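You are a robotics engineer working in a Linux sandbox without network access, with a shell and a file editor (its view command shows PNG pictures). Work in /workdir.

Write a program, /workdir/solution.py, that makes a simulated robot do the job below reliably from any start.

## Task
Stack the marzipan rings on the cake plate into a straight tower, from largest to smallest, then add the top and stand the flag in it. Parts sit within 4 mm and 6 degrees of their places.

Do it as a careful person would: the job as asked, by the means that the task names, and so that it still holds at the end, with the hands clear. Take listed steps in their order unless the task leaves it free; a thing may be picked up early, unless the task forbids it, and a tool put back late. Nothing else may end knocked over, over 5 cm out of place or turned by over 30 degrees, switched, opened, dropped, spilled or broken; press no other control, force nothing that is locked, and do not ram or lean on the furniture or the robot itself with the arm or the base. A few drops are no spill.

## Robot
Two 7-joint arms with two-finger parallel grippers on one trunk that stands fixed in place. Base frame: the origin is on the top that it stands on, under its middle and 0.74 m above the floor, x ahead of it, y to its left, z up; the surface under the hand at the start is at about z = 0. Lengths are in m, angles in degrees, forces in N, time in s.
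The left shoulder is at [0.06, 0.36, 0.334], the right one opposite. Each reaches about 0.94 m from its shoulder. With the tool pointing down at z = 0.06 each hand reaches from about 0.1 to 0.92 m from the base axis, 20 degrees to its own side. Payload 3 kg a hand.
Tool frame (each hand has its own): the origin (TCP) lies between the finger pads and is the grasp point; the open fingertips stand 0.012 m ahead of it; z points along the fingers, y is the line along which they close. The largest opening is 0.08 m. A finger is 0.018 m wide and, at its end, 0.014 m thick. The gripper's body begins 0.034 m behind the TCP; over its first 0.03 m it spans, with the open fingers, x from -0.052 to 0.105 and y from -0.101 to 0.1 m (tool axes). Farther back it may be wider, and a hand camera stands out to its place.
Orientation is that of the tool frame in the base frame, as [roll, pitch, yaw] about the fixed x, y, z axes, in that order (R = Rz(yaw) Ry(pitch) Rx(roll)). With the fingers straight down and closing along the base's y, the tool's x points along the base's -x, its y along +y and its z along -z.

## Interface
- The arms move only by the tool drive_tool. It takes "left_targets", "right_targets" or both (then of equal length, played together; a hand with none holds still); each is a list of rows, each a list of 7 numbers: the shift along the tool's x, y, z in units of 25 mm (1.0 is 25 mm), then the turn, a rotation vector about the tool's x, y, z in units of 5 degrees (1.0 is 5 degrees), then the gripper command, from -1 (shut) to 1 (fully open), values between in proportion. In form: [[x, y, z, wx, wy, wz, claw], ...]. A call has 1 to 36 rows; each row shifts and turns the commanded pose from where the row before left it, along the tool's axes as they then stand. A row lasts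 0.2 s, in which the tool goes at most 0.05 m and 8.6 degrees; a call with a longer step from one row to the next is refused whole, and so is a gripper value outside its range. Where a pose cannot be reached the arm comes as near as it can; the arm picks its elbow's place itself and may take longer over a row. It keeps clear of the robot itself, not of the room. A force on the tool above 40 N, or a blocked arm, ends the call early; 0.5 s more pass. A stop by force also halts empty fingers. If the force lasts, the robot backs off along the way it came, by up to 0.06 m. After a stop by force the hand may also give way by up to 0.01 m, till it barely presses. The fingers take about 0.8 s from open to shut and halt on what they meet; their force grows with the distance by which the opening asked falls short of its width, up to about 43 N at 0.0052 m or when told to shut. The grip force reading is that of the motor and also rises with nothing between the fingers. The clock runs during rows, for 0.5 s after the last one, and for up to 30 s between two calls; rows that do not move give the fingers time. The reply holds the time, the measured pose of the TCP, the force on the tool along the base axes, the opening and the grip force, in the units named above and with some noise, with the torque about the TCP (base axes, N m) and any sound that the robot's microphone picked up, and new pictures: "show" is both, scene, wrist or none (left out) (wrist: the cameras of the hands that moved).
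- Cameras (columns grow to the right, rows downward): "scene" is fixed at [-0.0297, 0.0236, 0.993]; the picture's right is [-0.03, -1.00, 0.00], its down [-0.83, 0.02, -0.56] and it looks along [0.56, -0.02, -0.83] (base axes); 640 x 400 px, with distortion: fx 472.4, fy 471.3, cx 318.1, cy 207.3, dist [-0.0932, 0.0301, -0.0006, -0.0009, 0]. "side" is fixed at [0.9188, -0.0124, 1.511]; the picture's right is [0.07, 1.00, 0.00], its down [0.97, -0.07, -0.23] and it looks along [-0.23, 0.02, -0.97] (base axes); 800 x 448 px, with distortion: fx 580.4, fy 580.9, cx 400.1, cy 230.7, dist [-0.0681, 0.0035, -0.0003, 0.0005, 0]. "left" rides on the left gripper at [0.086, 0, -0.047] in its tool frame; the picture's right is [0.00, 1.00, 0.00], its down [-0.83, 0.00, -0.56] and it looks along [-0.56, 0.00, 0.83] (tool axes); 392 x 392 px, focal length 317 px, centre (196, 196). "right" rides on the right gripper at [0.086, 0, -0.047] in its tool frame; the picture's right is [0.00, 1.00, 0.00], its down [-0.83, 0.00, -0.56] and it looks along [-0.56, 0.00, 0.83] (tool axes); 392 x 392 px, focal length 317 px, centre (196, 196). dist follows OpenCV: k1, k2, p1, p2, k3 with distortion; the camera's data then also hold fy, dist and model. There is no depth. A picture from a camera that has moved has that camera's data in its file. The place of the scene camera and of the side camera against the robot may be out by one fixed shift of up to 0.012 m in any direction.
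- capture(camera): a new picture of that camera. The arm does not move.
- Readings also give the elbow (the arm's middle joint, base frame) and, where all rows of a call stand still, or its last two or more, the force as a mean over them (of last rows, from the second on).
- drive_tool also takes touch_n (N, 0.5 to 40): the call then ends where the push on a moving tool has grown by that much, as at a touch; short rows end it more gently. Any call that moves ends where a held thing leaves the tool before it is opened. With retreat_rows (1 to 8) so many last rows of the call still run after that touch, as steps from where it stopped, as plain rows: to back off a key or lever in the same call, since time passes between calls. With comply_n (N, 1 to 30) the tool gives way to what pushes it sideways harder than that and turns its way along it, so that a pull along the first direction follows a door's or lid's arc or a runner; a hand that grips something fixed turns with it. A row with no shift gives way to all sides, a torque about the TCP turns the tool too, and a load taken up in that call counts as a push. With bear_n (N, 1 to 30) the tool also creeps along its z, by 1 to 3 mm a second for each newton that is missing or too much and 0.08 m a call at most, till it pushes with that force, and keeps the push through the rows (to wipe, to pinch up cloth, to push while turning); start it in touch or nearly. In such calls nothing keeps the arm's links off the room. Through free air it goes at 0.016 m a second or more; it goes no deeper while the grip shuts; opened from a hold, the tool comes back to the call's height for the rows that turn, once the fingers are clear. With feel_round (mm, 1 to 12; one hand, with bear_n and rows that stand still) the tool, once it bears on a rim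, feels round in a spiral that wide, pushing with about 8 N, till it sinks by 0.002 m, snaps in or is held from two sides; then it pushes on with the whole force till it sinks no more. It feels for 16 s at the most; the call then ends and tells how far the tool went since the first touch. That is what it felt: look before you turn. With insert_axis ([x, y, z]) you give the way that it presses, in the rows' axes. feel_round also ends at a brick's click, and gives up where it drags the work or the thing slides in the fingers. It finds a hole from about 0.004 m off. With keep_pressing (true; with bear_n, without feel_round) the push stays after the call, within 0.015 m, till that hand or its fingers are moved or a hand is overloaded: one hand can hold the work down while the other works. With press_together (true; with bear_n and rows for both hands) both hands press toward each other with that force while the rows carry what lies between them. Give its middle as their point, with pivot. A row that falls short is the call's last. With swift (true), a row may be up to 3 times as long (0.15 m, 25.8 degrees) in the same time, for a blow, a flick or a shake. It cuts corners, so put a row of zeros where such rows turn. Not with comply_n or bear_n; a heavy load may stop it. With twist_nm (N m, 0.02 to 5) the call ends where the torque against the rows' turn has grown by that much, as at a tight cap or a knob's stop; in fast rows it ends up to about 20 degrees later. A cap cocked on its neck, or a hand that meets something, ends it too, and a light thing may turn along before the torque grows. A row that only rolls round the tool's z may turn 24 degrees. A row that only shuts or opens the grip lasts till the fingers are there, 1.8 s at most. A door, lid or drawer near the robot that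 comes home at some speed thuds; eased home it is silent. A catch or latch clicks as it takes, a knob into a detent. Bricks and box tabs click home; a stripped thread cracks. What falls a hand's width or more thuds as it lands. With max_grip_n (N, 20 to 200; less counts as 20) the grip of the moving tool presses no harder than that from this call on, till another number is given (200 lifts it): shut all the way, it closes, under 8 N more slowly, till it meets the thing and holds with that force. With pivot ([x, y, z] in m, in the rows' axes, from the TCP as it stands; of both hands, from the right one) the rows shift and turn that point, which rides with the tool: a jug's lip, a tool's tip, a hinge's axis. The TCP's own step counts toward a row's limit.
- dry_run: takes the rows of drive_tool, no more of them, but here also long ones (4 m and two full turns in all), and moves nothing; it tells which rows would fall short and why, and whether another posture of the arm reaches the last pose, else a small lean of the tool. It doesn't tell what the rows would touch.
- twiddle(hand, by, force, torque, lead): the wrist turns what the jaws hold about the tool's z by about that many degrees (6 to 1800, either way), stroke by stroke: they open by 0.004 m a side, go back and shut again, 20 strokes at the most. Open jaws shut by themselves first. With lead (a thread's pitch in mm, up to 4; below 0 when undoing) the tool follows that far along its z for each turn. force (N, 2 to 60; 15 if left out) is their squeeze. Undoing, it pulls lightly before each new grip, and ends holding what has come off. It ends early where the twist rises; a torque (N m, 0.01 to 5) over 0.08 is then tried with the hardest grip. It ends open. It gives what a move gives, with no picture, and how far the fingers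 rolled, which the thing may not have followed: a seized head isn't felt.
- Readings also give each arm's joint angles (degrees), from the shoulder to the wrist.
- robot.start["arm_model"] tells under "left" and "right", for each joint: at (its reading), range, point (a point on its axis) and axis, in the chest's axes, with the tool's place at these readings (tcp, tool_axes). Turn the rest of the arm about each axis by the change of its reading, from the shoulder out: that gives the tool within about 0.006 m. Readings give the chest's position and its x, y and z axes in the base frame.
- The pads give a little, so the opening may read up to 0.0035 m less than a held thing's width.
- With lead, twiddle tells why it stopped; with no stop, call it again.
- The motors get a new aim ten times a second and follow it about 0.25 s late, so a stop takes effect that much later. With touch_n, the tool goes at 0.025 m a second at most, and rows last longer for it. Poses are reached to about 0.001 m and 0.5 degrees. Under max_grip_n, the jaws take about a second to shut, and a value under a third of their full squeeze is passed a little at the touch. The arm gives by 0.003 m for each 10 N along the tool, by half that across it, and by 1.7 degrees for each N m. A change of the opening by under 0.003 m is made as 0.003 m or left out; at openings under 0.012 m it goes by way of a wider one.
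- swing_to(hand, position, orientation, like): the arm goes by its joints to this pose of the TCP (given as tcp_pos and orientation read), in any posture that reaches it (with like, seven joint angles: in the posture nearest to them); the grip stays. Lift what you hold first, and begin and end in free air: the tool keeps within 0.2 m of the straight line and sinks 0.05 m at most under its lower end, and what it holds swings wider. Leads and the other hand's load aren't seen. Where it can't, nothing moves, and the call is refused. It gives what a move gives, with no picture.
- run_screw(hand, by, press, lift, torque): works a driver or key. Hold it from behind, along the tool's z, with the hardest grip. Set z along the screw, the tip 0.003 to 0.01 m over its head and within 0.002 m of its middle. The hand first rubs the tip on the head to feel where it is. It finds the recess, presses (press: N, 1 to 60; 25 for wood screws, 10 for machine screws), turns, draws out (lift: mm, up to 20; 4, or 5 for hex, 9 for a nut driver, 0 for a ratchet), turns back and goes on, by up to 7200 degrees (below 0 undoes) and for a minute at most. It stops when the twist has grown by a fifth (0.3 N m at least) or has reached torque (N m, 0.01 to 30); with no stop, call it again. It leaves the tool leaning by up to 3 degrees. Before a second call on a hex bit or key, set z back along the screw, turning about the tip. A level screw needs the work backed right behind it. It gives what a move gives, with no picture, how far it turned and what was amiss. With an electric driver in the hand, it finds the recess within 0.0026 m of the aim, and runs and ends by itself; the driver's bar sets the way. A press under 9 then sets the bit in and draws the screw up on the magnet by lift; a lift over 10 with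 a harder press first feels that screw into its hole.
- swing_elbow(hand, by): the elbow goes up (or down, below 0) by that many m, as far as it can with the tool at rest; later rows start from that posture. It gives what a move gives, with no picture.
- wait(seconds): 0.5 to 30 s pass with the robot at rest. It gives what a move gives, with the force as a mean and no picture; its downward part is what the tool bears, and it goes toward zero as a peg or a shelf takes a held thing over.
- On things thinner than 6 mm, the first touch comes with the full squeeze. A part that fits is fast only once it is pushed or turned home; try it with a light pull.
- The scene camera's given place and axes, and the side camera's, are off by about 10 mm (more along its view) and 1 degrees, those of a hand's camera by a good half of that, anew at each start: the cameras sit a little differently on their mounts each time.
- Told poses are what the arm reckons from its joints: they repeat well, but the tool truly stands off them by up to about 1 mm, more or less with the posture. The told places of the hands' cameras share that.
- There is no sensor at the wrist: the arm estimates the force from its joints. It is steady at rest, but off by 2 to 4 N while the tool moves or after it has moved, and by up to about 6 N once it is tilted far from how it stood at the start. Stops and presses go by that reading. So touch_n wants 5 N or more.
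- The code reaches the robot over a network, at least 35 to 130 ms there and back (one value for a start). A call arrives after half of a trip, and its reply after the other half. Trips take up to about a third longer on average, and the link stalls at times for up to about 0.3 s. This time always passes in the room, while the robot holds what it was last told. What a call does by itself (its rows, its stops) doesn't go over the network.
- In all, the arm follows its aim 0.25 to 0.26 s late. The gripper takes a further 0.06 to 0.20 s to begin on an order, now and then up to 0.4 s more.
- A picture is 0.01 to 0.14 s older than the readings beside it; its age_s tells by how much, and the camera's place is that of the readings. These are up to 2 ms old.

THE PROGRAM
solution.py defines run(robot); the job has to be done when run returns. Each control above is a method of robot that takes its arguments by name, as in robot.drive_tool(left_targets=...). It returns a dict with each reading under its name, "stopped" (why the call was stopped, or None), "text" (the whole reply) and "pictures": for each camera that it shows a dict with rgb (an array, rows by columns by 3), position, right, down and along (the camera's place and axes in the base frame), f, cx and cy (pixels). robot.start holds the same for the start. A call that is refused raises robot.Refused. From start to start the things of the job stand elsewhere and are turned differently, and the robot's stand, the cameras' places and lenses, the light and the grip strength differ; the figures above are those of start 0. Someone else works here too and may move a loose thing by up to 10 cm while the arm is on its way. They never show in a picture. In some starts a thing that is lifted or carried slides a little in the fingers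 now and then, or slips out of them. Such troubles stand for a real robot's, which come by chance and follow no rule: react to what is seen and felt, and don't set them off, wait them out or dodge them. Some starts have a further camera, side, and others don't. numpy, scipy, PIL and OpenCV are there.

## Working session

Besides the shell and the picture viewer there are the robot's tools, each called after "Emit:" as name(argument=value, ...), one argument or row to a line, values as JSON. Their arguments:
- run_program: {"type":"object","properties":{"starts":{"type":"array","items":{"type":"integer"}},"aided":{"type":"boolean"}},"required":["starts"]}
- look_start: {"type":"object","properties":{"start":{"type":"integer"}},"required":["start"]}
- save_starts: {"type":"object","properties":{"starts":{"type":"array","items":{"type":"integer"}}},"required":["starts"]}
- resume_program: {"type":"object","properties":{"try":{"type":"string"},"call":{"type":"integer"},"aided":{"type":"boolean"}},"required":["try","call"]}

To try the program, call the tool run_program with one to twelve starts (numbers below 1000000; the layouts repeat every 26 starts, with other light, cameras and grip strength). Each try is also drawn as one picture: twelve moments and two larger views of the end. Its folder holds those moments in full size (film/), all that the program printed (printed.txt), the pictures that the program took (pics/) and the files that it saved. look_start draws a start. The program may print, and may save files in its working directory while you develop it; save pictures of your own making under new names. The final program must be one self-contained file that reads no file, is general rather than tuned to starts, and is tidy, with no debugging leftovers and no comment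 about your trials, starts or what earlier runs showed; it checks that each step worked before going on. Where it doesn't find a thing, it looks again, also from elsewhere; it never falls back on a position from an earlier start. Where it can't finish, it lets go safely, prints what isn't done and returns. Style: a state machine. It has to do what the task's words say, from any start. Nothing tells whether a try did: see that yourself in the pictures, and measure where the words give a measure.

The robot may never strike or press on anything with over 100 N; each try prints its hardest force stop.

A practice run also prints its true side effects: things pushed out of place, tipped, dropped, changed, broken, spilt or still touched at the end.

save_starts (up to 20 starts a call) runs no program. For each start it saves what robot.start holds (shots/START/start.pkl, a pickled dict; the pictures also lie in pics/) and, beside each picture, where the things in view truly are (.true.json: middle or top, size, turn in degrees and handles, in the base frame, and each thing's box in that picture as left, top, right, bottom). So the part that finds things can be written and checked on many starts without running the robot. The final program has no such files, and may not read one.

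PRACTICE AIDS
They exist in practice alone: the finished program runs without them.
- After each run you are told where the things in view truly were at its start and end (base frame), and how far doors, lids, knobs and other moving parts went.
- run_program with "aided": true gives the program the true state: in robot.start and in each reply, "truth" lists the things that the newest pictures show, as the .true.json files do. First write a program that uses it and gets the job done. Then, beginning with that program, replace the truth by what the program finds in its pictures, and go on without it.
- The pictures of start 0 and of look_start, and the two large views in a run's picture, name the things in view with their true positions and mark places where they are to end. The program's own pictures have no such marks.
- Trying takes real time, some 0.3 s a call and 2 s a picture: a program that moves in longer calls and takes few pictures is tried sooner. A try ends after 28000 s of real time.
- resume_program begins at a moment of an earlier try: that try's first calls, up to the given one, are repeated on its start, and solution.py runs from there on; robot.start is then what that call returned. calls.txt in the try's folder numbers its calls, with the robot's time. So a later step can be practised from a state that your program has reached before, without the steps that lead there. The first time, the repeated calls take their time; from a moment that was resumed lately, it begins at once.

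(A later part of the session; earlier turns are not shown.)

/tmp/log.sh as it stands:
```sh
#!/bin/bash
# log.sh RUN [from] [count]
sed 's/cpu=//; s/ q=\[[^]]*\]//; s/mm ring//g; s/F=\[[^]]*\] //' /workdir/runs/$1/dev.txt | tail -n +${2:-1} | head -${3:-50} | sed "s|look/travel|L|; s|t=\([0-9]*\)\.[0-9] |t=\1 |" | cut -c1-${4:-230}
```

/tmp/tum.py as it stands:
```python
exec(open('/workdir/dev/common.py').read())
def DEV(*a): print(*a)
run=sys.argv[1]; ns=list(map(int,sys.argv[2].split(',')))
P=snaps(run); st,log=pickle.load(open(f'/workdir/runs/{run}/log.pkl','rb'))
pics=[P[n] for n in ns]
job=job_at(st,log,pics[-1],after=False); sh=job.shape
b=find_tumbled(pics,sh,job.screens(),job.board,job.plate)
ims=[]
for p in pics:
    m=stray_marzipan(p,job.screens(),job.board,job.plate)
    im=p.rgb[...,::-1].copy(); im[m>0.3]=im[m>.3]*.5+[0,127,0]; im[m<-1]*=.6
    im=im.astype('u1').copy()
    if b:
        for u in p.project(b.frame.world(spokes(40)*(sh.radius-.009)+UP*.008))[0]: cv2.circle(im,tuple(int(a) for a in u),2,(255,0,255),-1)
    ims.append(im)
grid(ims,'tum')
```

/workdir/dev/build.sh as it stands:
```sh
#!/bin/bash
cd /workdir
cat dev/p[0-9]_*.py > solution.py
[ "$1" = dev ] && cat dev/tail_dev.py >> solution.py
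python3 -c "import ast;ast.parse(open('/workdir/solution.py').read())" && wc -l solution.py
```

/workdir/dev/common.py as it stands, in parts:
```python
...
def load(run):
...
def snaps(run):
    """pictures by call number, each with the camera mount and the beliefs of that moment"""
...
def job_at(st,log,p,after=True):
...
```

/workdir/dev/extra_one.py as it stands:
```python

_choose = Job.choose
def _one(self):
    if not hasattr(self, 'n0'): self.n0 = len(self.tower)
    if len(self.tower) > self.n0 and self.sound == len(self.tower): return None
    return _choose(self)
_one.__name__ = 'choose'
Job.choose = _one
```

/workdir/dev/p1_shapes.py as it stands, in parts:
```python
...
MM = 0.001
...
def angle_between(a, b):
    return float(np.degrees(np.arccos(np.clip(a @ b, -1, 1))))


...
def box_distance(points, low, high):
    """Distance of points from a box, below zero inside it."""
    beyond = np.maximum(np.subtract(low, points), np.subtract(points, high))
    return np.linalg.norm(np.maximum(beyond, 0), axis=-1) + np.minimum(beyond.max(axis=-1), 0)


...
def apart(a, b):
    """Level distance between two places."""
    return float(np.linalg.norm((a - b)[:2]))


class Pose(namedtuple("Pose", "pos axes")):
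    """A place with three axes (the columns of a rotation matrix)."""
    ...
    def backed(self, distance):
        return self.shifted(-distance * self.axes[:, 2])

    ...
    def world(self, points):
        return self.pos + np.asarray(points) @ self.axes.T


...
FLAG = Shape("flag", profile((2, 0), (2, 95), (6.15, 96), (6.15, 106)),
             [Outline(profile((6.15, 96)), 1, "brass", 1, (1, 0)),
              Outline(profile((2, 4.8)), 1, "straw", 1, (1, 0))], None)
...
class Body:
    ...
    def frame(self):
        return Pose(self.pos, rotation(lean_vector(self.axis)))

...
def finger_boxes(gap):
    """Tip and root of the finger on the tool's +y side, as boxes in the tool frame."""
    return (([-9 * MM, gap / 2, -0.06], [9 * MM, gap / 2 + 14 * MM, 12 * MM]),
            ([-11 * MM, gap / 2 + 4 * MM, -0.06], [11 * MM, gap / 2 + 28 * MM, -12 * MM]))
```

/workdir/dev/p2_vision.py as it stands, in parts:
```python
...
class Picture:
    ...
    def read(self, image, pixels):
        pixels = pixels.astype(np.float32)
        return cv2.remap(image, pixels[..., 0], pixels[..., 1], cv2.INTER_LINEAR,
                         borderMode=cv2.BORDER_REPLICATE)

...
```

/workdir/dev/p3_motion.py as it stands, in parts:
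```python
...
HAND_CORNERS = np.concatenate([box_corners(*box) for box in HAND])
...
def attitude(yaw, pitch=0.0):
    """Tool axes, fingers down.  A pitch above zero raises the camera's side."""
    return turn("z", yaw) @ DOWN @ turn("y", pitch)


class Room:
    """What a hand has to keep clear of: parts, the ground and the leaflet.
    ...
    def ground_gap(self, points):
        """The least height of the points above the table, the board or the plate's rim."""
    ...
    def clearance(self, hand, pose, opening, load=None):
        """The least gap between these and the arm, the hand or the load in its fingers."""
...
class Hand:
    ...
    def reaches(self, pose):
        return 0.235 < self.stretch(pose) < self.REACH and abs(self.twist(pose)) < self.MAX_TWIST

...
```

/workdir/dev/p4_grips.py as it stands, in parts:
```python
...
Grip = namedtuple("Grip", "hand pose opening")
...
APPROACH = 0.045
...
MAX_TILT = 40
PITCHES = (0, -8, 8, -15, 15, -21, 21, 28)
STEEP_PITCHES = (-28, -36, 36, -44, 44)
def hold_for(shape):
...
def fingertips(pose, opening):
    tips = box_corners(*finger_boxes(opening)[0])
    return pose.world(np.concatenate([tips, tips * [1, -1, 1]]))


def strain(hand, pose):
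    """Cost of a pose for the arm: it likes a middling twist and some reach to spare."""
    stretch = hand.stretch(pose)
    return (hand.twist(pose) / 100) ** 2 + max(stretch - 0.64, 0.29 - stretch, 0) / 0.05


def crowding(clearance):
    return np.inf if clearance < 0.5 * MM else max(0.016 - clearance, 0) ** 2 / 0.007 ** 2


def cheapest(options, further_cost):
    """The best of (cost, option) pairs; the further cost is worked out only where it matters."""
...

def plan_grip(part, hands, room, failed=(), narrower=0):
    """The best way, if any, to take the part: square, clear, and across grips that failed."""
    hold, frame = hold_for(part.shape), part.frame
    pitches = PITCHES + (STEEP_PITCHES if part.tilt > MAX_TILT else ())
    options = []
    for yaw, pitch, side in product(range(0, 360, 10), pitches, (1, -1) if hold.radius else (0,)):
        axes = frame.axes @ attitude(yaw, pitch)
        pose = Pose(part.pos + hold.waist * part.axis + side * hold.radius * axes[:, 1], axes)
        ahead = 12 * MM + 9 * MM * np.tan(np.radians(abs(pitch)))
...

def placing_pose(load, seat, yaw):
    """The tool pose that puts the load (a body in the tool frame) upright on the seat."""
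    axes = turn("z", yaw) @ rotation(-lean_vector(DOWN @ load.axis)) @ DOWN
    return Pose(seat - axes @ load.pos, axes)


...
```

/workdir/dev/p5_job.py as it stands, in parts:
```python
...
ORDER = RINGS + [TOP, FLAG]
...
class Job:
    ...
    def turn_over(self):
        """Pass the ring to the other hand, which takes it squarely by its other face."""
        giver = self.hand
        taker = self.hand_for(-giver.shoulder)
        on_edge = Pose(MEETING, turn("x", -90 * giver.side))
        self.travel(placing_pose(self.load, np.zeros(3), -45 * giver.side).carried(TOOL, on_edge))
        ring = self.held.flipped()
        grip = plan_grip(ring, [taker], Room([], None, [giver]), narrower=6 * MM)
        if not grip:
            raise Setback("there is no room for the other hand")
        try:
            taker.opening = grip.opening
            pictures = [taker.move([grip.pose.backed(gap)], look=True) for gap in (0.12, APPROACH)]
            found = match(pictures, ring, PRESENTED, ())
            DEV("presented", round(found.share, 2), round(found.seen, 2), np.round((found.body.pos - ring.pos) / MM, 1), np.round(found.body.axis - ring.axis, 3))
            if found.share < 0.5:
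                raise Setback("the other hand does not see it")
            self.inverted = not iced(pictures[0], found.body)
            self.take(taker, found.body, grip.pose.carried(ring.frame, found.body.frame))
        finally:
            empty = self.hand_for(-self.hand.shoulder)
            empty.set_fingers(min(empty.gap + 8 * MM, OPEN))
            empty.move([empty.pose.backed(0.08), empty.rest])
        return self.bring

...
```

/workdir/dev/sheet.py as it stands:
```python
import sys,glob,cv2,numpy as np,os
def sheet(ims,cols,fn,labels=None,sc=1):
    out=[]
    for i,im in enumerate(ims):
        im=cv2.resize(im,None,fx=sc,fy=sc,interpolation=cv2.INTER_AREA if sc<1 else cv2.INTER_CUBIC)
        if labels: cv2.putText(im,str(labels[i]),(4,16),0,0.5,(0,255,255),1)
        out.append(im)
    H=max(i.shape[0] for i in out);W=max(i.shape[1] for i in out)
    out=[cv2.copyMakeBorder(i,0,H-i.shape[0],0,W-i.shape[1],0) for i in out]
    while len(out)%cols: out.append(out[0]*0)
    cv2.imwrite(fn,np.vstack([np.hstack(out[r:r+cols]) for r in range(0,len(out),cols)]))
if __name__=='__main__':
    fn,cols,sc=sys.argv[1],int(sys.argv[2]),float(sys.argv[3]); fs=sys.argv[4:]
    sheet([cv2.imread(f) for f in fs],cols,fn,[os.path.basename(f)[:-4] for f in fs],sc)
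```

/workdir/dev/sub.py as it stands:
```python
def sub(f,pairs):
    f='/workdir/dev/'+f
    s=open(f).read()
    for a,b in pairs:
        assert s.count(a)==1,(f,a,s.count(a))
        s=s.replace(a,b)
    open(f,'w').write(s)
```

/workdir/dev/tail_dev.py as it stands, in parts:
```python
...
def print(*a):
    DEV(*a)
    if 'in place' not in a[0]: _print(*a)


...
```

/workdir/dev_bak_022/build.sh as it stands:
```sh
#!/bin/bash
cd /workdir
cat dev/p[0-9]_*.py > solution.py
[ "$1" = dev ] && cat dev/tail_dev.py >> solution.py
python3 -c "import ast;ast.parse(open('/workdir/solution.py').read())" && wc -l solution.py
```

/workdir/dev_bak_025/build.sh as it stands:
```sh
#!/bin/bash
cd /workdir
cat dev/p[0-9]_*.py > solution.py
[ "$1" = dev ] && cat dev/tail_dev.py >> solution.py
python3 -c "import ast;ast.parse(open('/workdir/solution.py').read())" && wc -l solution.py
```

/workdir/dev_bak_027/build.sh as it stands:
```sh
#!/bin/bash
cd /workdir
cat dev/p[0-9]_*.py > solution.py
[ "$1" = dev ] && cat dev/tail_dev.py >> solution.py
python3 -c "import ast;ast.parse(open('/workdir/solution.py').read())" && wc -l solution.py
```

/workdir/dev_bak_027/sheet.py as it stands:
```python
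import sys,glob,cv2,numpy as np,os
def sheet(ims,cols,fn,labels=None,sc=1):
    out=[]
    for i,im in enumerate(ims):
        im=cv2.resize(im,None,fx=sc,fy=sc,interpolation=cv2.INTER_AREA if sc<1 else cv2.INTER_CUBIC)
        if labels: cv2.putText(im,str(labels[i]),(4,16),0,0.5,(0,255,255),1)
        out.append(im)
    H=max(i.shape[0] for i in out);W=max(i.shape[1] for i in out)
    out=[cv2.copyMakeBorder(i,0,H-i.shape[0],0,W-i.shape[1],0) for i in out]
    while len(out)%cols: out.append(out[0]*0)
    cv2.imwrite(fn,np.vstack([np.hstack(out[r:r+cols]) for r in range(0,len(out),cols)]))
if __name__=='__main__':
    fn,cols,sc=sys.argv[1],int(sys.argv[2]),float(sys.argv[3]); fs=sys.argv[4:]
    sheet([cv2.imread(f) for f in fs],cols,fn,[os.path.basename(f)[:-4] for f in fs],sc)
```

```bash
cd /workdir; cat /tmp/fin.py; n=$(grep -n "TEST DROP 95" runs/032_start87/dev.txt | head -1 | cut -d: -f1); /tmp/log.sh 032_start87 $((n+18)) 44 200 | grep -v imprint
```

```text
import sys; sys.path.insert(0,'/workdir/dev')
exec(open('/workdir/dev/common.py').read())
A=[]
for run in sys.argv[1:]:
    if not os.path.exists(f'/workdir/runs/{run}/log.pkl'): continue
    st,log=pickle.load(open(f'/workdir/runs/{run}/log.pkl','rb'))
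    if 'complete' not in open(f'/workdir/runs/{run}/dev.txt').read(): continue
    T={};O={}
    for tag,r in log:
        for o in r.get('truth') or []:
            b=tbody(o)
            if b: T[b.shape]=b; O[b.shape]=o
    y=np.radians(O[FLAG]['yaw']); ax=np.array([[np.cos(y),np.sin(y)],[-np.sin(y),np.cos(y)]])
    d=lambda s,t=PLATE: ax@(T[s].pos-T[t].pos)[:2]*1000
    worst=max(RINGS,key=lambda s:np.linalg.norm(d(s)))
    h=[h for h in ('left','right') for tag,r in log if tag.endswith(' top') and r.get(h+'_grasp_force',0)>1][-1]
    print(run,h[0],'top',d(TOP),'top-55',d(TOP,RINGS[-1]),'flag',d(FLAG),'flag-top',d(FLAG,TOP),O[FLAG]['tilt'],'worst',worst.name[:3],np.linalg.norm(d(worst)).round(1))
    A.append(np.r_[d(TOP),d(TOP,RINGS[-1]),d(FLAG),d(FLAG,TOP)])
A=np.array(A); print(A.mean(0),A.std(0))
survey 115  [-1.1  1.1] 0.82 0.15
survey 105  [-0.   0.2] 0.82 1.46
   [118] t=324 0.9 inspect/look/use/travel 95  r 28 p=[0.6627, -0.4598, 0.333] o=[179.8, -0.1, -179.8] gap=0.0801 0.1 
   [119] t=327 0.1 inspect/L 95  l 16 p=[0.516, 0.1509, 0.1651] o=[-179.9, -0.1, 90.2] gap=0.0799 0.1 
   [120] t=330 0.3 inspect/travel 95  l 7 p=[0.4846, 0.1307, 0.0866] o=[-176.1, 12.5, 80.3] gap=0.035 0.0 
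   [121] t=333 0.2 grasp/take 95  l 12 p=[0.4799, 0.1202, 0.0434] o=[-176.1, 12.5, 80.3] gap=0.0348 0.1 
share at grip 0.86 0.3 [-1.7 -0.1  1.7]
   [122] t=335 0.0 grasp/take 95  l 3 p=[0.4799, 0.1203, 0.0431] o=[-176.0, 12.5, 80.3] gap=0.017 14.8 
   [123] t=337 0.0 grasp 95  l 5 p=[0.4815, 0.1235, 0.0779] o=[-176.0, 12.5, 80.3] gap=0.017 15.3  held true [ 0.8 38.3 11.4] tilt 166 est [ 0.  38.   6.5]
   [124] t=342 0.1 turn_over/travel 95  l 24 p=[0.5526, 0.0145, 0.4063] o=[-90.6, 45.2, 179.6] gap=0.017 14.9  held true [ 0.7 37.9 11.7] tilt 90 est [ 0.  38.   6.5]
   [125] t=348 0.2 turn_over 95  r 26 p=[0.6169, -0.1225, 0.3713] o=[88.0, 79.9, 178.0] gap=0.0281 0.2  held true [ 0.6 37.8 10.8] tilt 90 est [ 0.  38.   6.5]
   [126] t=350 0.0 turn_over 95  r 5 p=[0.6171, -0.0473, 0.3721] o=[86.1, 80.2, 176.3] gap=0.0281 0.1  held true [ 0.8 37.8 10.8] tilt 90 est [ 0.  38.   6.5]
presented 0.76 1.68 [-1.6 -0.3  0.8] [-0.001  0.    -0.007]
   [127] t=353 0.1 turn_over/take 95  r 11 p=[0.6161, -0.0024, 0.3739] o=[85.3, 79.5, 175.6] gap=0.0281 0.1  held true [ 0.7 37.8 10.8] tilt 90 est [ 0.  38.   6.5]
share at grip 0.1 0.09 [-0.1  0.1 -1.2]
   [128] t=354 0.0 turn_over/take 95  r 3 p=[0.6149, -0.0023, 0.3743] o=[84.9, 79.3, 175.2] gap=0.0172 14.4  held true [-0.  38.2 11.3] tilt 90 est [ 0.  38.   6.5]
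   [130] t=356 0.1 turn_over 95  l 3 p=[0.5529, 0.0144, 0.407] o=[-90.4, 45.1, 179.5] gap=0.0252 0.0  held true [ 0.8 34.5  6. ] tilt 90 est [ 0.  38.   6.5]
   [131] t=362 0.0 turn_over 95  l 25 p=[0.6578, 0.4605, 0.3327] o=[-179.6, 0.0, -179.7] gap=0.0252 0.2  held true [ 0.8 34.5  7. ] tilt 90 est [ 0.  38.   6.5]
   [132] t=366 0.0 carry/travel 95  r 16 p=[0.5078, -0.0071, 0.1757] o=[-179.6, -0.2, -94.8] gap=0.0168 13.5  held true [ 0.7 33.9  6.5] tilt 1 est [ 0.  38.   6.5]
   [133] t=367 0.1 set_down/put 95  r 6 p=[0.5048, -0.0072, 0.1338] o=[-179.8, -1.0, -94.9] gap=0.0168 14.1  held true [ 0.6 33.9  6.7] tilt 2 est [-1.6 38.   6.7]
   [134] t=369 0.1 set_down/put/shift_load 95  r 4 p=[0.5047, -0.0074, 0.1244] o=[-179.8, -1.0, -94.9] gap=0.0168 13.9  held true [ 0.4 33.8  7.3] tilt 2 est [-1.5 38.   6.7]
   [135] t=370 0.0 set_down/put/let_go 95  r 3 p=[0.5047, -0.0074, 0.1244] o=[-179.8, -1.0, -94.9] gap=0.0299 0.0 
   [136] t=372 0.0 set_down/put/let_go 95  r 5 p=[0.5051, -0.0071, 0.1589] o=[-179.8, -1.0, -94.9] gap=0.0299 0.1 
   [137] t=374 0.1 verify/L 95  r 6 p=[0.4641, -0.0343, 0.2416] o=[-180.0, 0.0, -94.9] gap=0.0799 0.1 
   [138] t=377 0.2 verify/L 95  r 14 p=[0.436, -0.0054, 0.2418] o=[-179.7, -0.1, -174.9] gap=0.0799 0.0 
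95 : 3.5 mm and 0.1 degrees off
   [139] t=380 0.6 inspect/L 95  r 7 p=[0.4384, -0.0224, 0.2489] o=[179.8, -0.2, -150.0] gap=0.0799 0.0 
   [140] t=382 0.4 inspect/travel 95  r 6 p=[0.489, -0.0368, 0.1677] o=[179.8, 0.3, -150.2] gap=0.0406 0.0 
   [141] t=385 0.1 grasp/take 95  r 12 p=[0.4886, -0.0372, 0.1231] o=[179.8, 0.3, -150.2] gap=0.0352 0.1 
share at grip 0.73 0.09 [0.8 1.  0.2]
   [142] t=387 0.0 grasp/take 95  r 3 p=[0.4886, -0.0372, 0.123] o=[179.8, 0.3, -150.2] gap=0.0172 16.2 
   [144] t=389 0.1 grasp 95  r 5 p=[0.488, -0.0373, 0.1578] o=[179.9, 0.2, -150.2] gap=0.0172 15.9  held true [-0.  38.3  7.9] tilt 0 est [-0.  38.   6.5]
   [145] t=391 0.0 carry/travel 95  r 4 p=[0.4857, -0.0362, 0.1777] o=[179.9, -0.2, -150.2] gap=0.0172 15.4  held true [-0.3 38.1  7.8] tilt 0 est [-0.  38.   6.5]
   [146] t=392 0.1 set_down/put 95  r 6 p=[0.4855, -0.0356, 0.1332] o=[-179.6, 0.2, -150.2] gap=0.0172 15.7  held true [-0.6 38.4  7.9] tilt 1 est [-0.1 38.   6.5]
   [147] t=394 0.1 set_down/put/shift_load 95  r 4 p=[0.4853, -0.0357, 0.1235] o=[-179.6, 0.2, -150.2] gap=0.0172 15.6  held true [-0.8 38.4  7.2] tilt 0 est [-0.  38.   6.5]
   [148] t=395 0.0 set_down/put/let_go 95  r 3 p=[0.4853, -0.0357, 0.1235] o=[-179.6, 0.2, -150.2] gap=0.0301 0.2 
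   [149] t=397 0.0 set_down/put/let_go 95  r 5 p=[0.4858, -0.0356, 0.1586] o=[-179.6, 0.2, -150.2] gap=0.0301 0.0 
   [150] t=399 0.1 verify/L 95  r 6 p=[0.4397, -0.0179, 0.2419] o=[179.7, -0.1, -150.3] gap=0.0796 0.1 
95 : in place, 1.0 mm and 0.1 degrees off
   [151] t=401 0.4 inspect/L 85  r 9 p=[0.5527, -0.2358, 0.1486] o=[-179.9, -0.2, -119.8] gap=0.0796 0.2 
```

```bash
cd /workdir/dev; ./build.sh dev; cat extra_near.py >> ../solution.py
```

```text
1908 solution.py
```

Emit:
run_program(
  starts=[89,90,91,92,93,94],
  aided=true,
)

```text
start 89: the program ran to its end; ended at 411 s after 155 calls; force stops 0; side effects: none; picture: runs/034_start89/film.png
truly, at the start (base frame, m): blue-rimmed cake plate middle [0.477, 0.111, 0.02], turned 174.0 degrees; marzipan ring middle [0.428, 0.344, 0.02], turned 3.0 degrees; marzipan ring middle [0.593, -0.335, 0.02], turned 31.0 degrees; marzipan ring middle [0.391, 0.503, 0.017], turned -86.0 degrees; marzipan ring middle [0.449, -0.133, 0.02], turned 2.0 degrees; marzipan ring middle [0.656, 0.463, 0.02], turned -34.0 degrees; marzipan ring middle [0.568, -0.139, 0.02], turned 89.0 degrees; marzipan ring middle [0.576, 0.293, 0.02], turned 112.0 degrees; marzipan ring middle [0.688, -0.145, 0.018], turned 130.0 degrees; marzipan ring middle [0.691, 0.044, 0.018], turned 24.0 degrees; marzipan top middle [0.68, 0.318, 0.024], turned -41.0 degrees; cake flag middle [0.645, 0.135, 0.064], turned 89.0 degrees; cake board middle [0.518, 0.067, 0.013], turned 89.0 degrees
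truly, at the end (base frame, m): blue-rimmed cake plate middle [0.477, 0.111, 0.02], turned 174.0 degrees; marzipan ring middle [0.477, 0.111, 0.031], turned 74.0 degrees; marzipan ring middle [0.479, 0.111, 0.048], turned 3.0 degrees; marzipan ring middle [0.478, 0.111, 0.065], turned 32.0 degrees; marzipan ring middle [0.478, 0.113, 0.082], turned -86.0 degrees; marzipan ring middle [0.478, 0.111, 0.099], turned 10.0 degrees; marzipan ring middle [0.477, 0.111, 0.116], turned -36.0 degrees; marzipan ring middle [0.478, 0.111, 0.133], turned 87.0 degrees; marzipan ring middle [0.478, 0.111, 0.15], turned 113.0 degrees; marzipan ring middle [0.688, -0.145, 0.018], turned 130.0 degrees; marzipan ring middle [0.692, 0.044, 0.018], turned 24.0 degrees; marzipan top middle [0.68, 0.318, 0.024], turned -41.0 degrees; cake flag middle [0.645, 0.135, 0.064], turned 89.0 degrees; cake board middle [0.518, 0.067, 0.013], turned 89.0 degrees; ring cake leaflet middle [0.206, 0.014, 0.133], turned 86.0 degrees
TEST DROP 105 mm ring [0.467 0.023 0.132] from seat 0.089
105 mm ring: it slipped out of the fingers
TEST DROP 85 mm ring [ 0.518 -0.001  0.16 ] from seat 0.12
85 mm ring: it slipped out of the fingers

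start 90: the program ran to its end; ended at 643 s after 228 calls; force stops 0; side effects: none; picture: runs/034_start90/film.png
truly, at the start (base frame, m): blue-rimmed cake plate middle [0.624, 0.017, 0.02], turned 89.0 degrees; marzipan ring middle [0.516, -0.342, 0.02], turned -84.0 degrees; marzipan ring middle [0.581, 0.202, 0.02], turned 89.0 degrees; marzipan ring middle [0.757, -0.389, 0.02], turned -99.0 degrees; marzipan ring middle [0.579, 0.409, 0.02], turned 7.0 degrees; marzipan ring middle [0.657, -0.183, 0.02], turned 104.0 degrees; marzipan ring middle [0.832, 0.423, 0.018], turned -83.0 degrees; marzipan ring middle [0.796, -0.216, 0.02], turned 73.0 degrees; marzipan ring middle [0.747, 0.245, 0.02], turned 89.0 degrees; marzipan ring middle [0.793, -0.11, 0.02], turned 89.0 degrees; marzipan ring middle [0.732, 0.462, 0.015], turned -100.0 degrees; marzipan top middle [0.812, -0.032, 0.024], turned 143.0 degrees; cake flag middle [0.795, 0.086, 0.064], turned 89.0 degrees; ring cake leaflet middle [0.333, 0.067, 0.133], turned 79.0 degrees; cake board middle [0.669, 0.016, 0.013], turned 89.0 degrees
truly, at the end (base frame, m): blue-rimmed cake plate middle [0.624, 0.017, 0.02], turned 89.0 degrees; marzipan ring middle [0.625, 0.016, 0.031], turned -84.0 degrees; marzipan ring middle [0.624, 0.018, 0.048], turned 104.0 degrees; marzipan ring middle [0.625, 0.016, 0.065], turned -83.0 degrees; marzipan ring middle [0.624, 0.018, 0.082], turned 2.0 degrees; marzipan ring middle [0.624, 0.016, 0.099], turned 101.0 degrees; marzipan ring middle [0.625, 0.017, 0.116], turned -82.0 degrees; marzipan ring middle [0.625, 0.016, 0.133], turned 72.0 degrees; marzipan ring middle [0.625, 0.017, 0.15], turned 90.0 degrees; marzipan ring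 middle [0.793, -0.11, 0.02], turned 89.0 degrees; marzipan ring middle [0.732, 0.462, 0.015], turned -100.0 degrees; marzipan top middle [0.812, -0.032, 0.024], turned 143.0 degrees; cake flag middle [0.795, 0.086, 0.064], turned 89.0 degrees; cake board middle [0.669, 0.016, 0.013], turned 89.0 degrees; ring cake leaflet middle [0.333, 0.067, 0.133], turned 79.0 degrees
TEST DROP 125 mm ring [ 0.635 -0.011  0.107] from seat 0.031
125 mm ring: it slipped out of the fingers
TEST DROP 115 mm ring [0.612 0.116 0.122] from seat 0.1
115 mm ring: it slipped out of the fingers
TEST DROP 105 mm ring [ 0.63  -0.024  0.142] from seat 0.042
105 mm ring: it slipped out of the fingers
105 mm ring: it has shifted too far in the fingers
TEST DROP 85 mm ring [ 0.695 -0.079  0.162] from seat 0.119
85 mm ring: it slipped out of the fingers

start 91: the program ran to its end; ended at 571 s after 215 calls; force stops 0; side effects: none; picture: runs/034_start91/film.png
truly, at the start (base frame, m): blue-rimmed cake plate middle [0.52, 0.005, 0.02], turned 90.0 degrees; marzipan ring middle [0.48, -0.335, 0.02], turned 90.0 degrees; marzipan ring middle [0.475, 0.19, 0.02], turned 90.0 degrees; marzipan ring middle [0.693, -0.342, 0.02], turned -123.0 degrees; marzipan ring middle [0.402, 0.361, 0.02], turned 10.0 degrees; marzipan ring middle [0.465, -0.175, 0.02], turned 90.0 degrees; marzipan ring middle [0.603, 0.415, 0.02], turned 72.0 degrees; marzipan ring middle [0.62, -0.2, 0.02], turned 90.0 degrees; marzipan ring middle [0.623, 0.267, 0.02], turned -172.0 degrees; marzipan ring middle [0.725, -0.195, 0.02], turned -79.0 degrees; marzipan ring middle [0.72, 0.182, 0.02], turned -179.0 degrees; marzipan top middle [0.684, 0.001, 0.024], turned -113.0 degrees; cake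 flag middle [0.69, 0.076, 0.064], turned 90.0 degrees; cake board middle [0.565, 0.005, 0.013], turned 90.0 degrees; ring cake leaflet middle [0.245, -0.052, 0.133], turned 100.0 degrees
truly, at the end (base frame, m): blue-rimmed cake plate middle [0.52, 0.005, 0.02], turned 90.0 degrees; marzipan ring middle [0.52, 0.005, 0.031], turned 90.0 degrees; marzipan ring middle [0.52, 0.005, 0.048], turned 112.0 degrees; marzipan ring middle [0.52, 0.005, 0.065], turned -143.0 degrees; marzipan ring middle [0.52, 0.005, 0.082], turned 9.0 degrees; marzipan ring middle [0.52, 0.005, 0.099], turned 90.0 degrees; marzipan ring middle [0.519, 0.006, 0.116], turned 69.0 degrees; marzipan ring middle [0.52, 0.005, 0.133], turned 75.0 degrees; marzipan ring middle [0.52, 0.006, 0.15], turned -173.0 degrees; marzipan ring middle [0.725, -0.195, 0.02], turned -79.0 degrees; marzipan ring middle [0.72, 0.182, 0.02], turned -179.0 degrees; marzipan top middle [0.684, 0.001, 0.024], turned -113.0 degrees; cake flag middle [0.69, 0.076, 0.064], turned 90.0 degrees; cake board middle [0.565, 0.005, 0.013], turned 90.0 degrees; ring cake leaflet middle [0.245, -0.052, 0.133], turned 100.0 degrees
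TEST DROP 135 mm ring [0.506 0.061 0.089] from seat 0.058
135 mm ring: it slipped out of the fingers
TEST DROP 125 mm ring [ 0.551 -0.057  0.106] from seat 0.07
125 mm ring: it slipped out of the fingers
TEST DROP 95 mm ring [0.53  0.051 0.157] from seat 0.047
95 mm ring: it slipped out of the fingers
95 mm ring: 3.6 mm and 0.1 degrees off
85 mm ring: it slipped out of the fingers

start 92: the program ran to its end; ended at 303 s after 105 calls; force stops 0; side effects: none; picture: runs/034_start92/film.png
truly, at the start (base frame, m): blue-rimmed cake plate middle [0.523, -0.065, 0.02], turned 92.0 degrees; marzipan ring middle [0.462, -0.397, 0.02], turned -177.0 degrees; marzipan ring middle [0.471, 0.118, 0.02], turned 92.0 degrees; marzipan ring middle [0.699, -0.432, 0.02], turned -152.0 degrees; marzipan ring middle [0.398, 0.328, 0.018], turned -89.0 degrees; marzipan ring middle [0.475, -0.247, 0.02], turned 92.0 degrees; marzipan ring middle [0.668, 0.348, 0.02], turned 178.0 degrees; marzipan ring middle [0.631, -0.266, 0.02], turned 92.0 degrees; marzipan ring middle [0.605, 0.215, 0.02], turned -68.0 degrees; marzipan ring middle [0.736, -0.283, 0.02], turned -74.0 degrees; marzipan ring middle [0.723, 0.203, 0.02], turned 69.0 degrees; marzipan top middle [0.747, 0.099, 0.019], turned -171.0 degrees; cake flag middle [0.69, 0.013, 0.064], turned 92.0 degrees; cake board middle [0.568, -0.063, 0.013], turned 92.0 degrees
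truly, at the end (base frame, m): blue-rimmed cake plate middle [0.523, -0.065, 0.02], turned 92.0 degrees; marzipan ring middle [0.523, -0.064, 0.031], turned -176.0 degrees; marzipan ring middle [0.523, -0.064, 0.048], turned 62.0 degrees; marzipan ring middle [0.522, -0.064, 0.065], turned -152.0 degrees; marzipan ring middle [0.523, -0.064, 0.082], turned -89.0 degrees; marzipan ring middle [0.506, -0.124, 0.074], turned 118.0 degrees; marzipan ring middle [0.668, 0.348, 0.02], turned 178.0 degrees; marzipan ring middle [0.631, -0.266, 0.02], turned 92.0 degrees; marzipan ring middle [0.605, 0.215, 0.02], turned -68.0 degrees; marzipan ring middle [0.736, -0.283, 0.02], turned -74.0 degrees; marzipan ring middle [0.723, 0.203, 0.02], turned 69.0 degrees; marzipan top middle [0.747, 0.099, 0.019], turned -171.0 degrees; cake flag middle [0.69, 0.013, 0.064], turned 92.0 degrees
TEST DROP 105 mm ring [ 0.51  -0.113  0.143] from seat 0.05
105 mm ring: it slipped out of the fingers
105 mm ring: there is no room to take it
105 mm ring: there is no room to take it
105 mm ring: there is no room to take it
105 mm ring: there is no room to take it
105 mm ring: there is no room to take it
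105 mm ring: there is no room to take it
105 mm ring: there is no room to take it
105 mm ring: there is no room to take it
105 mm ring: there is no room to take it
Not done: 105 mm ring, 95 mm ring, 85 mm ring, 75 mm ring, 65 mm ring, 55 mm ring, top, flag

start 93: the program ran to its end; ended at 414 s after 148 calls; force stops 0; side effects: none; picture: runs/034_start93/film.png
truly, at the start (base frame, m): blue-rimmed cake plate middle [0.526, 0.062, 0.02], turned 90.0 degrees; marzipan ring middle [0.404, -0.297, 0.02], turned 20.0 degrees; marzipan ring middle [0.482, 0.247, 0.02], turned 90.0 degrees; marzipan ring middle [0.64, -0.36, 0.02], turned -4.0 degrees; marzipan ring middle [0.457, 0.453, 0.02], turned 14.0 degrees; marzipan ring middle [0.49, -0.114, 0.02], turned 63.0 degrees; marzipan ring middle [0.625, 0.403, 0.02], turned -160.0 degrees; marzipan ring middle [0.679, -0.187, 0.02], turned -46.0 degrees; marzipan ring middle [0.648, 0.291, 0.02], turned 90.0 degrees; marzipan ring middle [0.696, -0.064, 0.02], turned 90.0 degrees; marzipan ring middle [0.747, 0.295, 0.018], turned -7.0 degrees; marzipan top middle [0.703, 0.02, 0.024], turned -13.0 degrees; cake flag middle [0.697, 0.132, 0.064], turned 90.0 degrees; ring cake leaflet middle [0.265, 0.156, 0.133], turned 90.0 degrees; cake board middle [0.571, 0.061, 0.013], turned 90.0 degrees
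truly, at the end (base frame, m): blue-rimmed cake plate middle [0.526, 0.062, 0.02], turned 90.0 degrees; marzipan ring middle [0.526, 0.063, 0.031], turned 21.0 degrees; marzipan ring middle [0.525, 0.062, 0.048], turned 87.0 degrees; marzipan ring middle [0.524, 0.063, 0.065], turned -2.0 degrees; marzipan ring middle [0.524, 0.064, 0.082], turned 16.0 degrees; marzipan ring middle [0.527, 0.063, 0.099], turned 74.0 degrees; marzipan ring middle [0.527, 0.062, 0.116], turned -160.0 degrees; marzipan ring middle [0.526, 0.062, 0.133], turned -43.0 degrees; marzipan ring middle [0.527, 0.061, 0.15], turned 91.0 degrees; marzipan ring middle [0.696, -0.064, 0.02], turned 90.0 degrees; marzipan ring middle [0.747, 0.295, 0.018], turned -7.0 degrees; marzipan top middle [0.703, 0.02, 0.024], turned -13.0 degrees; cake flag middle [0.697, 0.132, 0.064], turned 90.0 degrees; cake board middle [0.571, 0.061, 0.013], turned 90.0 degrees; ring cake leaflet middle [0.265, 0.156, 0.133], turned 90.0 degrees
truly, parts that move: settle lid turns from 0 (shut) to 97 (open) degrees: -0 at the start, -0 to -0 on the way, -0 at the end
TEST DROP 105 mm ring [0.514 0.01  0.143] from seat 0.053
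105 mm ring: it slipped out of the fingers
105 mm ring: there is no room to take it

start 94: the program ran to its end; ended at 626 s after 222 calls; force stops 0; side effects: none; picture: runs/034_start94/film.png
truly, at the start (base frame, m): blue-rimmed cake plate middle [0.47, 0.055, 0.02], turned 90.0 degrees; marzipan ring middle [0.422, -0.337, 0.02], turned 64.0 degrees; marzipan ring middle [0.437, 0.268, 0.02], turned 84.0 degrees; marzipan ring middle [0.627, -0.381, 0.018], turned 112.0 degrees; marzipan ring middle [0.392, 0.487, 0.019], turned 15.0 degrees; marzipan ring middle [0.403, -0.137, 0.02], turned 46.0 degrees; marzipan ring middle [0.6, 0.493, 0.018], turned 90.0 degrees; marzipan ring middle [0.57, -0.15, 0.02], turned 90.0 degrees; marzipan ring middle [0.661, 0.283, 0.02], turned 39.0 degrees; marzipan ring middle [0.669, -0.139, 0.02], turned -6.0 degrees; marzipan ring middle [0.625, 0.19, 0.02], turned 90.0 degrees; marzipan top middle [0.695, -0.054, 0.02], turned -154.0 degrees; cake flag middle [0.64, 0.126, 0.064], turned 90.0 degrees; cake board middle [0.515, 0.055, 0.013], turned 90.0 degrees; ring cake leaflet middle [0.22, 0.055, 0.133], turned 90.0 degrees
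truly, at the end (base frame, m): blue-rimmed cake plate middle [0.47, 0.055, 0.02], turned 90.0 degrees; marzipan ring middle [0.469, 0.054, 0.031], turned 64.0 degrees; marzipan ring middle [0.47, 0.055, 0.048], turned 38.0 degrees; marzipan ring middle [0.47, 0.054, 0.065], turned 111.0 degrees; marzipan ring middle [0.47, 0.055, 0.082], turned 15.0 degrees; marzipan ring middle [0.47, 0.054, 0.099], turned 45.0 degrees; marzipan ring middle [0.47, 0.055, 0.116], turned 101.0 degrees; marzipan ring middle [0.47, 0.055, 0.133], turned 42.0 degrees; marzipan ring middle [0.47, 0.055, 0.15], turned 9.0 degrees; marzipan ring middle [0.669, -0.139, 0.02], turned -6.0 degrees; marzipan ring middle [0.625, 0.19, 0.02], turned 90.0 degrees; marzipan top middle [0.696, -0.054, 0.02], turned -154.0 degrees; cake flag middle [0.64, 0.126, 0.064], turned 90.0 degrees; cake board middle [0.515, 0.055, 0.013], turned 90.0 degrees; ring cake leaflet middle [0.22, 0.055, 0.133], turned 90.0 degrees
TEST DROP 135 mm ring [0.459 0.131 0.089] from seat 0.076
135 mm ring: it slipped out of the fingers
TEST DROP 95 mm ring [0.496 0.15  0.142] from seat 0.098
95 mm ring: it slipped out of the fingers
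TEST DROP 85 mm ring [0.487 0.022 0.172] from seat 0.038
85 mm ring: it slipped out of the fingers
85 mm ring: 2.9 mm and 0.1 degrees off
TEST DROP 75 mm ring [0.537 0.135 0.176] from seat 0.104
75 mm ring: it slipped out of the fingers
```

```bash
cd /workdir; n=$(grep -n "TEST DROP 105" runs/034_start92/dev.txt | head -1 | cut -d: -f1); /tmp/log.sh 034_start92 $((n+1)) 24 170 | grep -v "imprint\|survey"; python3 /tmp/tum.py 034_start92 $(grep find_fallen/look/travel runs/034_start92/dev.txt | sed 's/ *\[\([0-9]*\)\].*/\1/' | paste -sd,)
```

```text
   [74] t=188 0.0 carry 105  r 3 p=[0.5467, -0.1341, 0.1574] o=[179.9, 0.1, -119.9] gap=0.0255 0.0  held true [11.7 40.2 83.4] tilt 65 est [-0.  43.   6.5]
105 : it slipped out of the fingers
   [75] t=190 0.0 recover 105  r 5 p=[0.5459, -0.1341, 0.1976] o=[179.9, 0.1, -119.9] gap=0.0255 0.1 
   [76] t=192 0.1 find_fallen/L 105  r 7 p=[0.4316, -0.173, 0.2879] o=[-179.9, 5.9, -129.9] gap=0.0796 0.0 
   [77] t=195 0.1 find_fallen/L 105  r 12 p=[0.5227, -0.0871, 0.3269] o=[-179.9, -20.0, -90.3] gap=0.0796 0.1 
   [78] t=198 0.1 find_fallen/L 105  r 12 p=[0.6129, -0.1727, 0.2876] o=[179.7, 6.3, -50.0] gap=0.0796 0.2 
   [79] t=203 0.1 find_fallen/look/use/travel 105  r 22 p=[0.6607, -0.4598, 0.3335] o=[179.7, 0.3, 179.9] gap=0.0796 0.0 
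   [80] t=206 0.1 find_fallen/L 105  l 14 p=[0.4312, 0.0444, 0.284] o=[179.7, 5.8, 130.3] gap=0.08 0.1 
   [81] t=209 0.1 find_fallen/L 105  l 12 p=[0.5228, -0.0398, 0.3251] o=[-179.8, -19.8, 89.8] gap=0.08 0.0 
   [82] t=212 0.1 find_fallen/L 105  l 12 p=[0.6146, 0.0456, 0.2862] o=[180.0, 5.7, 50.0] gap=0.08 0.1 
tumbled [ 0.506 -0.124  0.07 ] [-0.23 -0.88  0.42] 0.41 1916
   [86] t=234 2.2 inspect/look/use/travel 105  l 25 p=[0.6587, 0.4603, 0.3315] o=[-179.8, 0.3, -179.8] gap=0.08 0.1 
   [87] t=237 0.1 inspect/L 105  r 14 p=[0.4968, -0.1631, 0.2061] o=[-179.9, -0.4, -100.9] gap=0.0796 0.0 
105 : there is no room to take it
   [88] t=240 1.8 recover 105  r 5 p=[0.4969, -0.163, 0.2462] o=[-179.9, -0.4, -101.0] gap=0.0796 0.1 
   [89] t=245 2.0 inspect/L 105  r 9 p=[0.4763, -0.147, 0.2113] o=[-180.0, -0.2, -139.8] gap=0.0796 0.1 
105 : there is no room to take it
tumbled [ 0.51 -0.12  0.07] [-0.25 -0.87  0.44] 0.42 1959
```

View /workdir/v/tum.png

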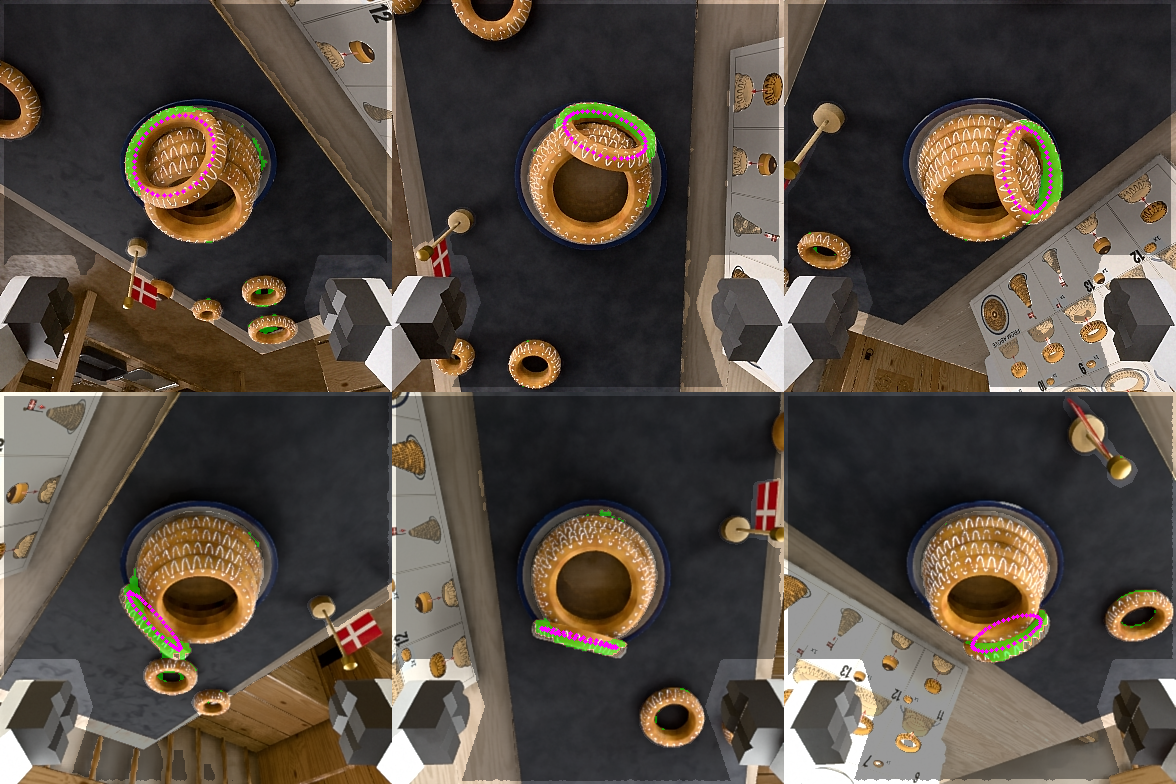

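```bash
cd /workdir; cat > /tmp/t2.py <<'EOF'
exec(open('/workdir/dev/common.py').read())
run='034_start92'
P=snaps(run); st,log=pickle.load(open(f'/workdir/runs/{run}/log.pkl','rb'))
job=job_at(st,log,P[87]); sh=job.shape; part=job.loose[sh]; print(sh.name,part.pos,part.axis,part.tilt)
room=job.room(sh); hold=hold_for(sh); frame=part.frame
res=[]
for yaw,pitch,side in product(range(0,360,10),(0,-15,15,28,-28),(1,-1)):
    axes=frame.axes@attitude(yaw,pitch)
    pose=Pose(part.pos+hold.waist*part.axis+side*hold.radius*axes[:,1],axes)
    ahead=12*MM+9*MM*np.tan(np.radians(abs(pitch)))
    pose=pose.backed(ahead-(hold.waist-hold.tips)/np.cos(np.radians(pitch)))
    for h in job.hands:
        if h.reaches(pose):
            local=pose.local(room.points); m=np.column_stack([local[:,0],abs(local[:,1]),local[:,2]])
            g=[box_distance(m,*b).min() for b in finger_boxes(hold.opening)]
            res.append((room.clearance(h,pose,hold.opening),h.name,yaw,pitch,side,np.round(pose.pos,3),np.round(np.array(g)*1000,1),round(room.ground_gap(pose.world(HAND_CORNERS)),3),h.reaches(pose.backed(APPROACH))))
for r in sorted(res,key=lambda r:-r[0])[:8]: print(r)
EOF
python3 /tmp/t2.py
```

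```text
105 mm ring [ 0.51 -0.12  0.07] [-0.23 -0.86  0.45] 63.02223063349966
(np.float64(-0.00028505367282226704), 'right', 60, 28, -1, array([ 0.54, -0.14,  0.07]), array([-0.3, 13.6]), np.float64(0.023), np.True_)
(np.float64(-0.0009670513300565273), 'right', 70, 28, -1, array([ 0.55, -0.14,  0.08]), array([-1. , 13.8]), np.float64(0.032), np.True_)
(np.float64(-0.0009670513300565429), 'left', 250, -28, 1, array([ 0.55, -0.14,  0.08]), array([-1. , 13.8]), np.float64(0.062), np.False_)
(np.float64(-0.0014520390923685109), 'right', 70, 15, -1, array([ 0.55, -0.14,  0.08]), array([-1.5, 15.1]), np.float64(0.006), np.True_)
(np.float64(-0.0016215021091025954), 'right', 50, 28, -1, array([ 0.54, -0.15,  0.07]), array([-1.6, 13.4]), np.float64(0.017), np.True_)
(np.float64(-0.0016374112470057675), 'left', 260, -28, 1, array([ 0.55, -0.14,  0.09]), array([-1.6, 13.8]), np.float64(0.069), np.True_)
(np.float64(-0.0016374112470057718), 'right', 80, 28, -1, array([ 0.55, -0.14,  0.09]), array([-1.6, 13.8]), np.float64(0.039), np.True_)
(np.float64(-0.001652304506947558), 'right', 40, 28, -1, array([ 0.54, -0.15,  0.06]), array([-1.3, 13.4]), np.float64(0.007), np.True_)
```

```bash
cd /workdir/dev; cat > _e.py <<'EOF'
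from sub import sub
s=open('p4_grips.py').read()
a=s.index('def plan_grip('); b=s.index('def placing_pose')
s=s[:a]+'''def plan_grip(part, hands, room, failed=()):
    """The best way, if any, to take the part: square, clear, and across grips that failed.

    Where room is tight, the fingers open less and do not reach as deep.
    """
    hold, frame = hold_for(part.shape), part.frame
    pitches = PITCHES + (STEEP_PITCHES if part.tilt > MAX_TILT else ())
    sides = (1, -1) if hold.radius else (0,)
    options = []
    for yaw, pitch, side, tight in product(range(0, 360, 10), pitches, sides, (False, True)):
        axes, opening = frame.axes @ attitude(yaw, pitch), hold.opening - 6 * MM * tight
        pose = Pose(part.pos + hold.waist * part.axis + side * hold.radius * axes[:, 1], axes)
        ahead = 12 * MM + 9 * MM * np.tan(np.radians(abs(pitch)))
        pose = pose.backed(ahead - (hold.waist - hold.tips) / np.cos(np.radians(pitch)))
        rise = max(1.5 * MM - room.ground_gap(fingertips(pose, opening)), 2 * MM * tight)
        if rise > 4.5 * MM:
            continue
        pose = pose.backed(rise / np.cos(np.radians(pitch)))
        cost = (pitch / 8) ** 2 if hold.radius else abs(pitch) / 10
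        cost += rise / (1.5 * MM) + tight
        cost += sum(8 if apart(pose.pos, other.pos) < 0.04 else 5
                    for other in failed if abs(axes[:, 1] @ other.axes[:, 1]) > 0.6)
        if part.shape is FLAG:
            toward_camera, toward_finger = part.side @ axes[:, 0], abs(part.side @ axes[:, 1])
            cost += (toward_camera > 0) + 3 * (toward_camera > 0.95) + 9 * (toward_finger > 0.6)
        for hand in hands:
            if hand.reaches(pose) and hand.reaches(pose.backed(APPROACH)):
                across = max(-hand.side * part.pos[1], 0) / 0.05
                options.append((cost + across + strain(hand, pose), Grip(hand, pose, opening)))

    def hindrance(grip):
        slanted = angle_between(part.axis, -grip.pose.axes[:, 2]) > max(PITCHES) + 1
        if slanted and Room([part], None).clearance(*grip) < 2 * MM:
            return np.inf
        return crowding(room.clearance(*grip))

    return cheapest(options, hindrance)


'''+s[b:]
open('p4_grips.py','w').write(s)
sub('p5_job.py',[(", narrower=6 * MM)",")")])
EOF
python3 _e.py; cat > /tmp/t3.py <<'EOF'
exec(open('/workdir/dev/common.py').read())
import glob
for d in sorted(sum((glob.glob(f'/workdir/runs/{r}*') for r in sys.argv[1:]),[])):
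    run=os.path.basename(d)
    P=snaps(run); st,log=pickle.load(open(f'/workdir/runs/{run}/log.pkl','rb'))
    o=[];tm=[]
    for n,p in P.items():
        if not p.tag.startswith('inspect/look/travel'): continue
        job=job_at(st,log,p); sh=[s for s in ORDER if p.tag.endswith(' '+s.name)][0]
        if sh not in job.loose: continue
        t=time.process_time(); g=plan_grip(job.loose[sh],[job.hands[p.hand=='right']],job.room(sh)); tm.append(time.process_time()-t)
        if not g: o.append(f'{n}:{sh.name[:3]} NONE')
        elif g.opening<hold_for(sh).opening: o.append(f'{n}:{sh.name[:3]} tight {job.room(sh).clearance(*g)*1000:.1f}')
    print(run,o,round(np.median(tm),1),round(max(tm),1))
EOF
python3 /tmp/t3.py 034 032_start83 027_start7
```

```text
027_start75 [] 0.3 1.8
027_start77 [] 0.3 0.3
027_start78 [] 0.3 0.4
027_start79 [] 0.3 0.6
032_start83 ['153:85  NONE', '155:85  NONE', '157:85  NONE', '159:85  NONE', '161:85  NONE', '163:85  NONE', '165:85  NONE', '167:85  NONE', '169:85  NONE'] 1.1 2.5
034_start89 [] 0.3 0.4
034_start90 ['141:105 tight 0.6'] 0.4 2.3
034_start91 [] 0.2 0.5
034_start92 ['87:105 tight 1.4', '89:105 tight 0.7', '91:105 tight 1.5', '93:105 tight 0.6', '95:105 tight 1.6', '97:105 tight 0.7', '99:105 tight 0.5', '101:105 tight 0.6', '103:105 tight 0.5'] 2.2 2.7
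034_start93 ['97:105 tight 0.9', '99:105 tight 0.7'] 0.3 2.0
034_start94 [] 0.3 0.6
```

```bash
cd /workdir/dev; python3 resume.py 034_start92 75 extra_one.py
```

```text
recover 105 mm ring -> find_fallen/look/travel 105 mm ring
```

Emit:
resume_program(
  try="034_start92",
  call=75,
  aided=true,
)

```text
start 92: the program ran to its end; ended at 266 s after 23 calls; force stops 0; side effects: none; picture: runs/035_start92/film.png
truly, at the start (base frame, m): blue-rimmed cake plate middle [0.523, -0.065, 0.02], turned 92.0 degrees; marzipan ring middle [0.462, -0.397, 0.02], turned -177.0 degrees; marzipan ring middle [0.471, 0.118, 0.02], turned 92.0 degrees; marzipan ring middle [0.699, -0.432, 0.02], turned -152.0 degrees; marzipan ring middle [0.398, 0.328, 0.018], turned -89.0 degrees; marzipan ring middle [0.475, -0.247, 0.02], turned 92.0 degrees; marzipan ring middle [0.668, 0.348, 0.02], turned 178.0 degrees; marzipan ring middle [0.631, -0.266, 0.02], turned 92.0 degrees; marzipan ring middle [0.605, 0.215, 0.02], turned -68.0 degrees; marzipan ring middle [0.736, -0.283, 0.02], turned -74.0 degrees; marzipan ring middle [0.723, 0.203, 0.02], turned 69.0 degrees; marzipan top middle [0.747, 0.099, 0.019], turned -171.0 degrees; cake flag middle [0.69, 0.013, 0.064], turned 92.0 degrees; cake board middle [0.568, -0.063, 0.013], turned 92.0 degrees
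truly, at the end (base frame, m): blue-rimmed cake plate middle [0.523, -0.065, 0.02], turned 92.0 degrees; marzipan ring middle [0.523, -0.064, 0.031], turned -176.0 degrees; marzipan ring middle [0.523, -0.064, 0.048], turned 62.0 degrees; marzipan ring middle [0.522, -0.064, 0.065], turned -152.0 degrees; marzipan ring middle [0.523, -0.063, 0.082], turned -89.0 degrees; marzipan ring middle [0.522, -0.064, 0.099], turned 94.0 degrees; marzipan ring middle [0.668, 0.348, 0.02], turned 178.0 degrees; marzipan ring middle [0.631, -0.266, 0.02], turned 92.0 degrees; marzipan ring middle [0.605, 0.215, 0.02], turned -68.0 degrees; marzipan ring middle [0.736, -0.283, 0.02], turned -74.0 degrees; marzipan ring middle [0.723, 0.203, 0.02], turned 69.0 degrees; marzipan top middle [0.747, 0.099, 0.019], turned -171.0 degrees; cake flag middle [0.69, 0.013, 0.064], turned 92.0 degrees; cake board middle [0.568, -0.063, 0.013], turned 92.0 degrees; ring cake leaflet middle [0.248, -0.012, 0.133], turned 95.0 degrees
```

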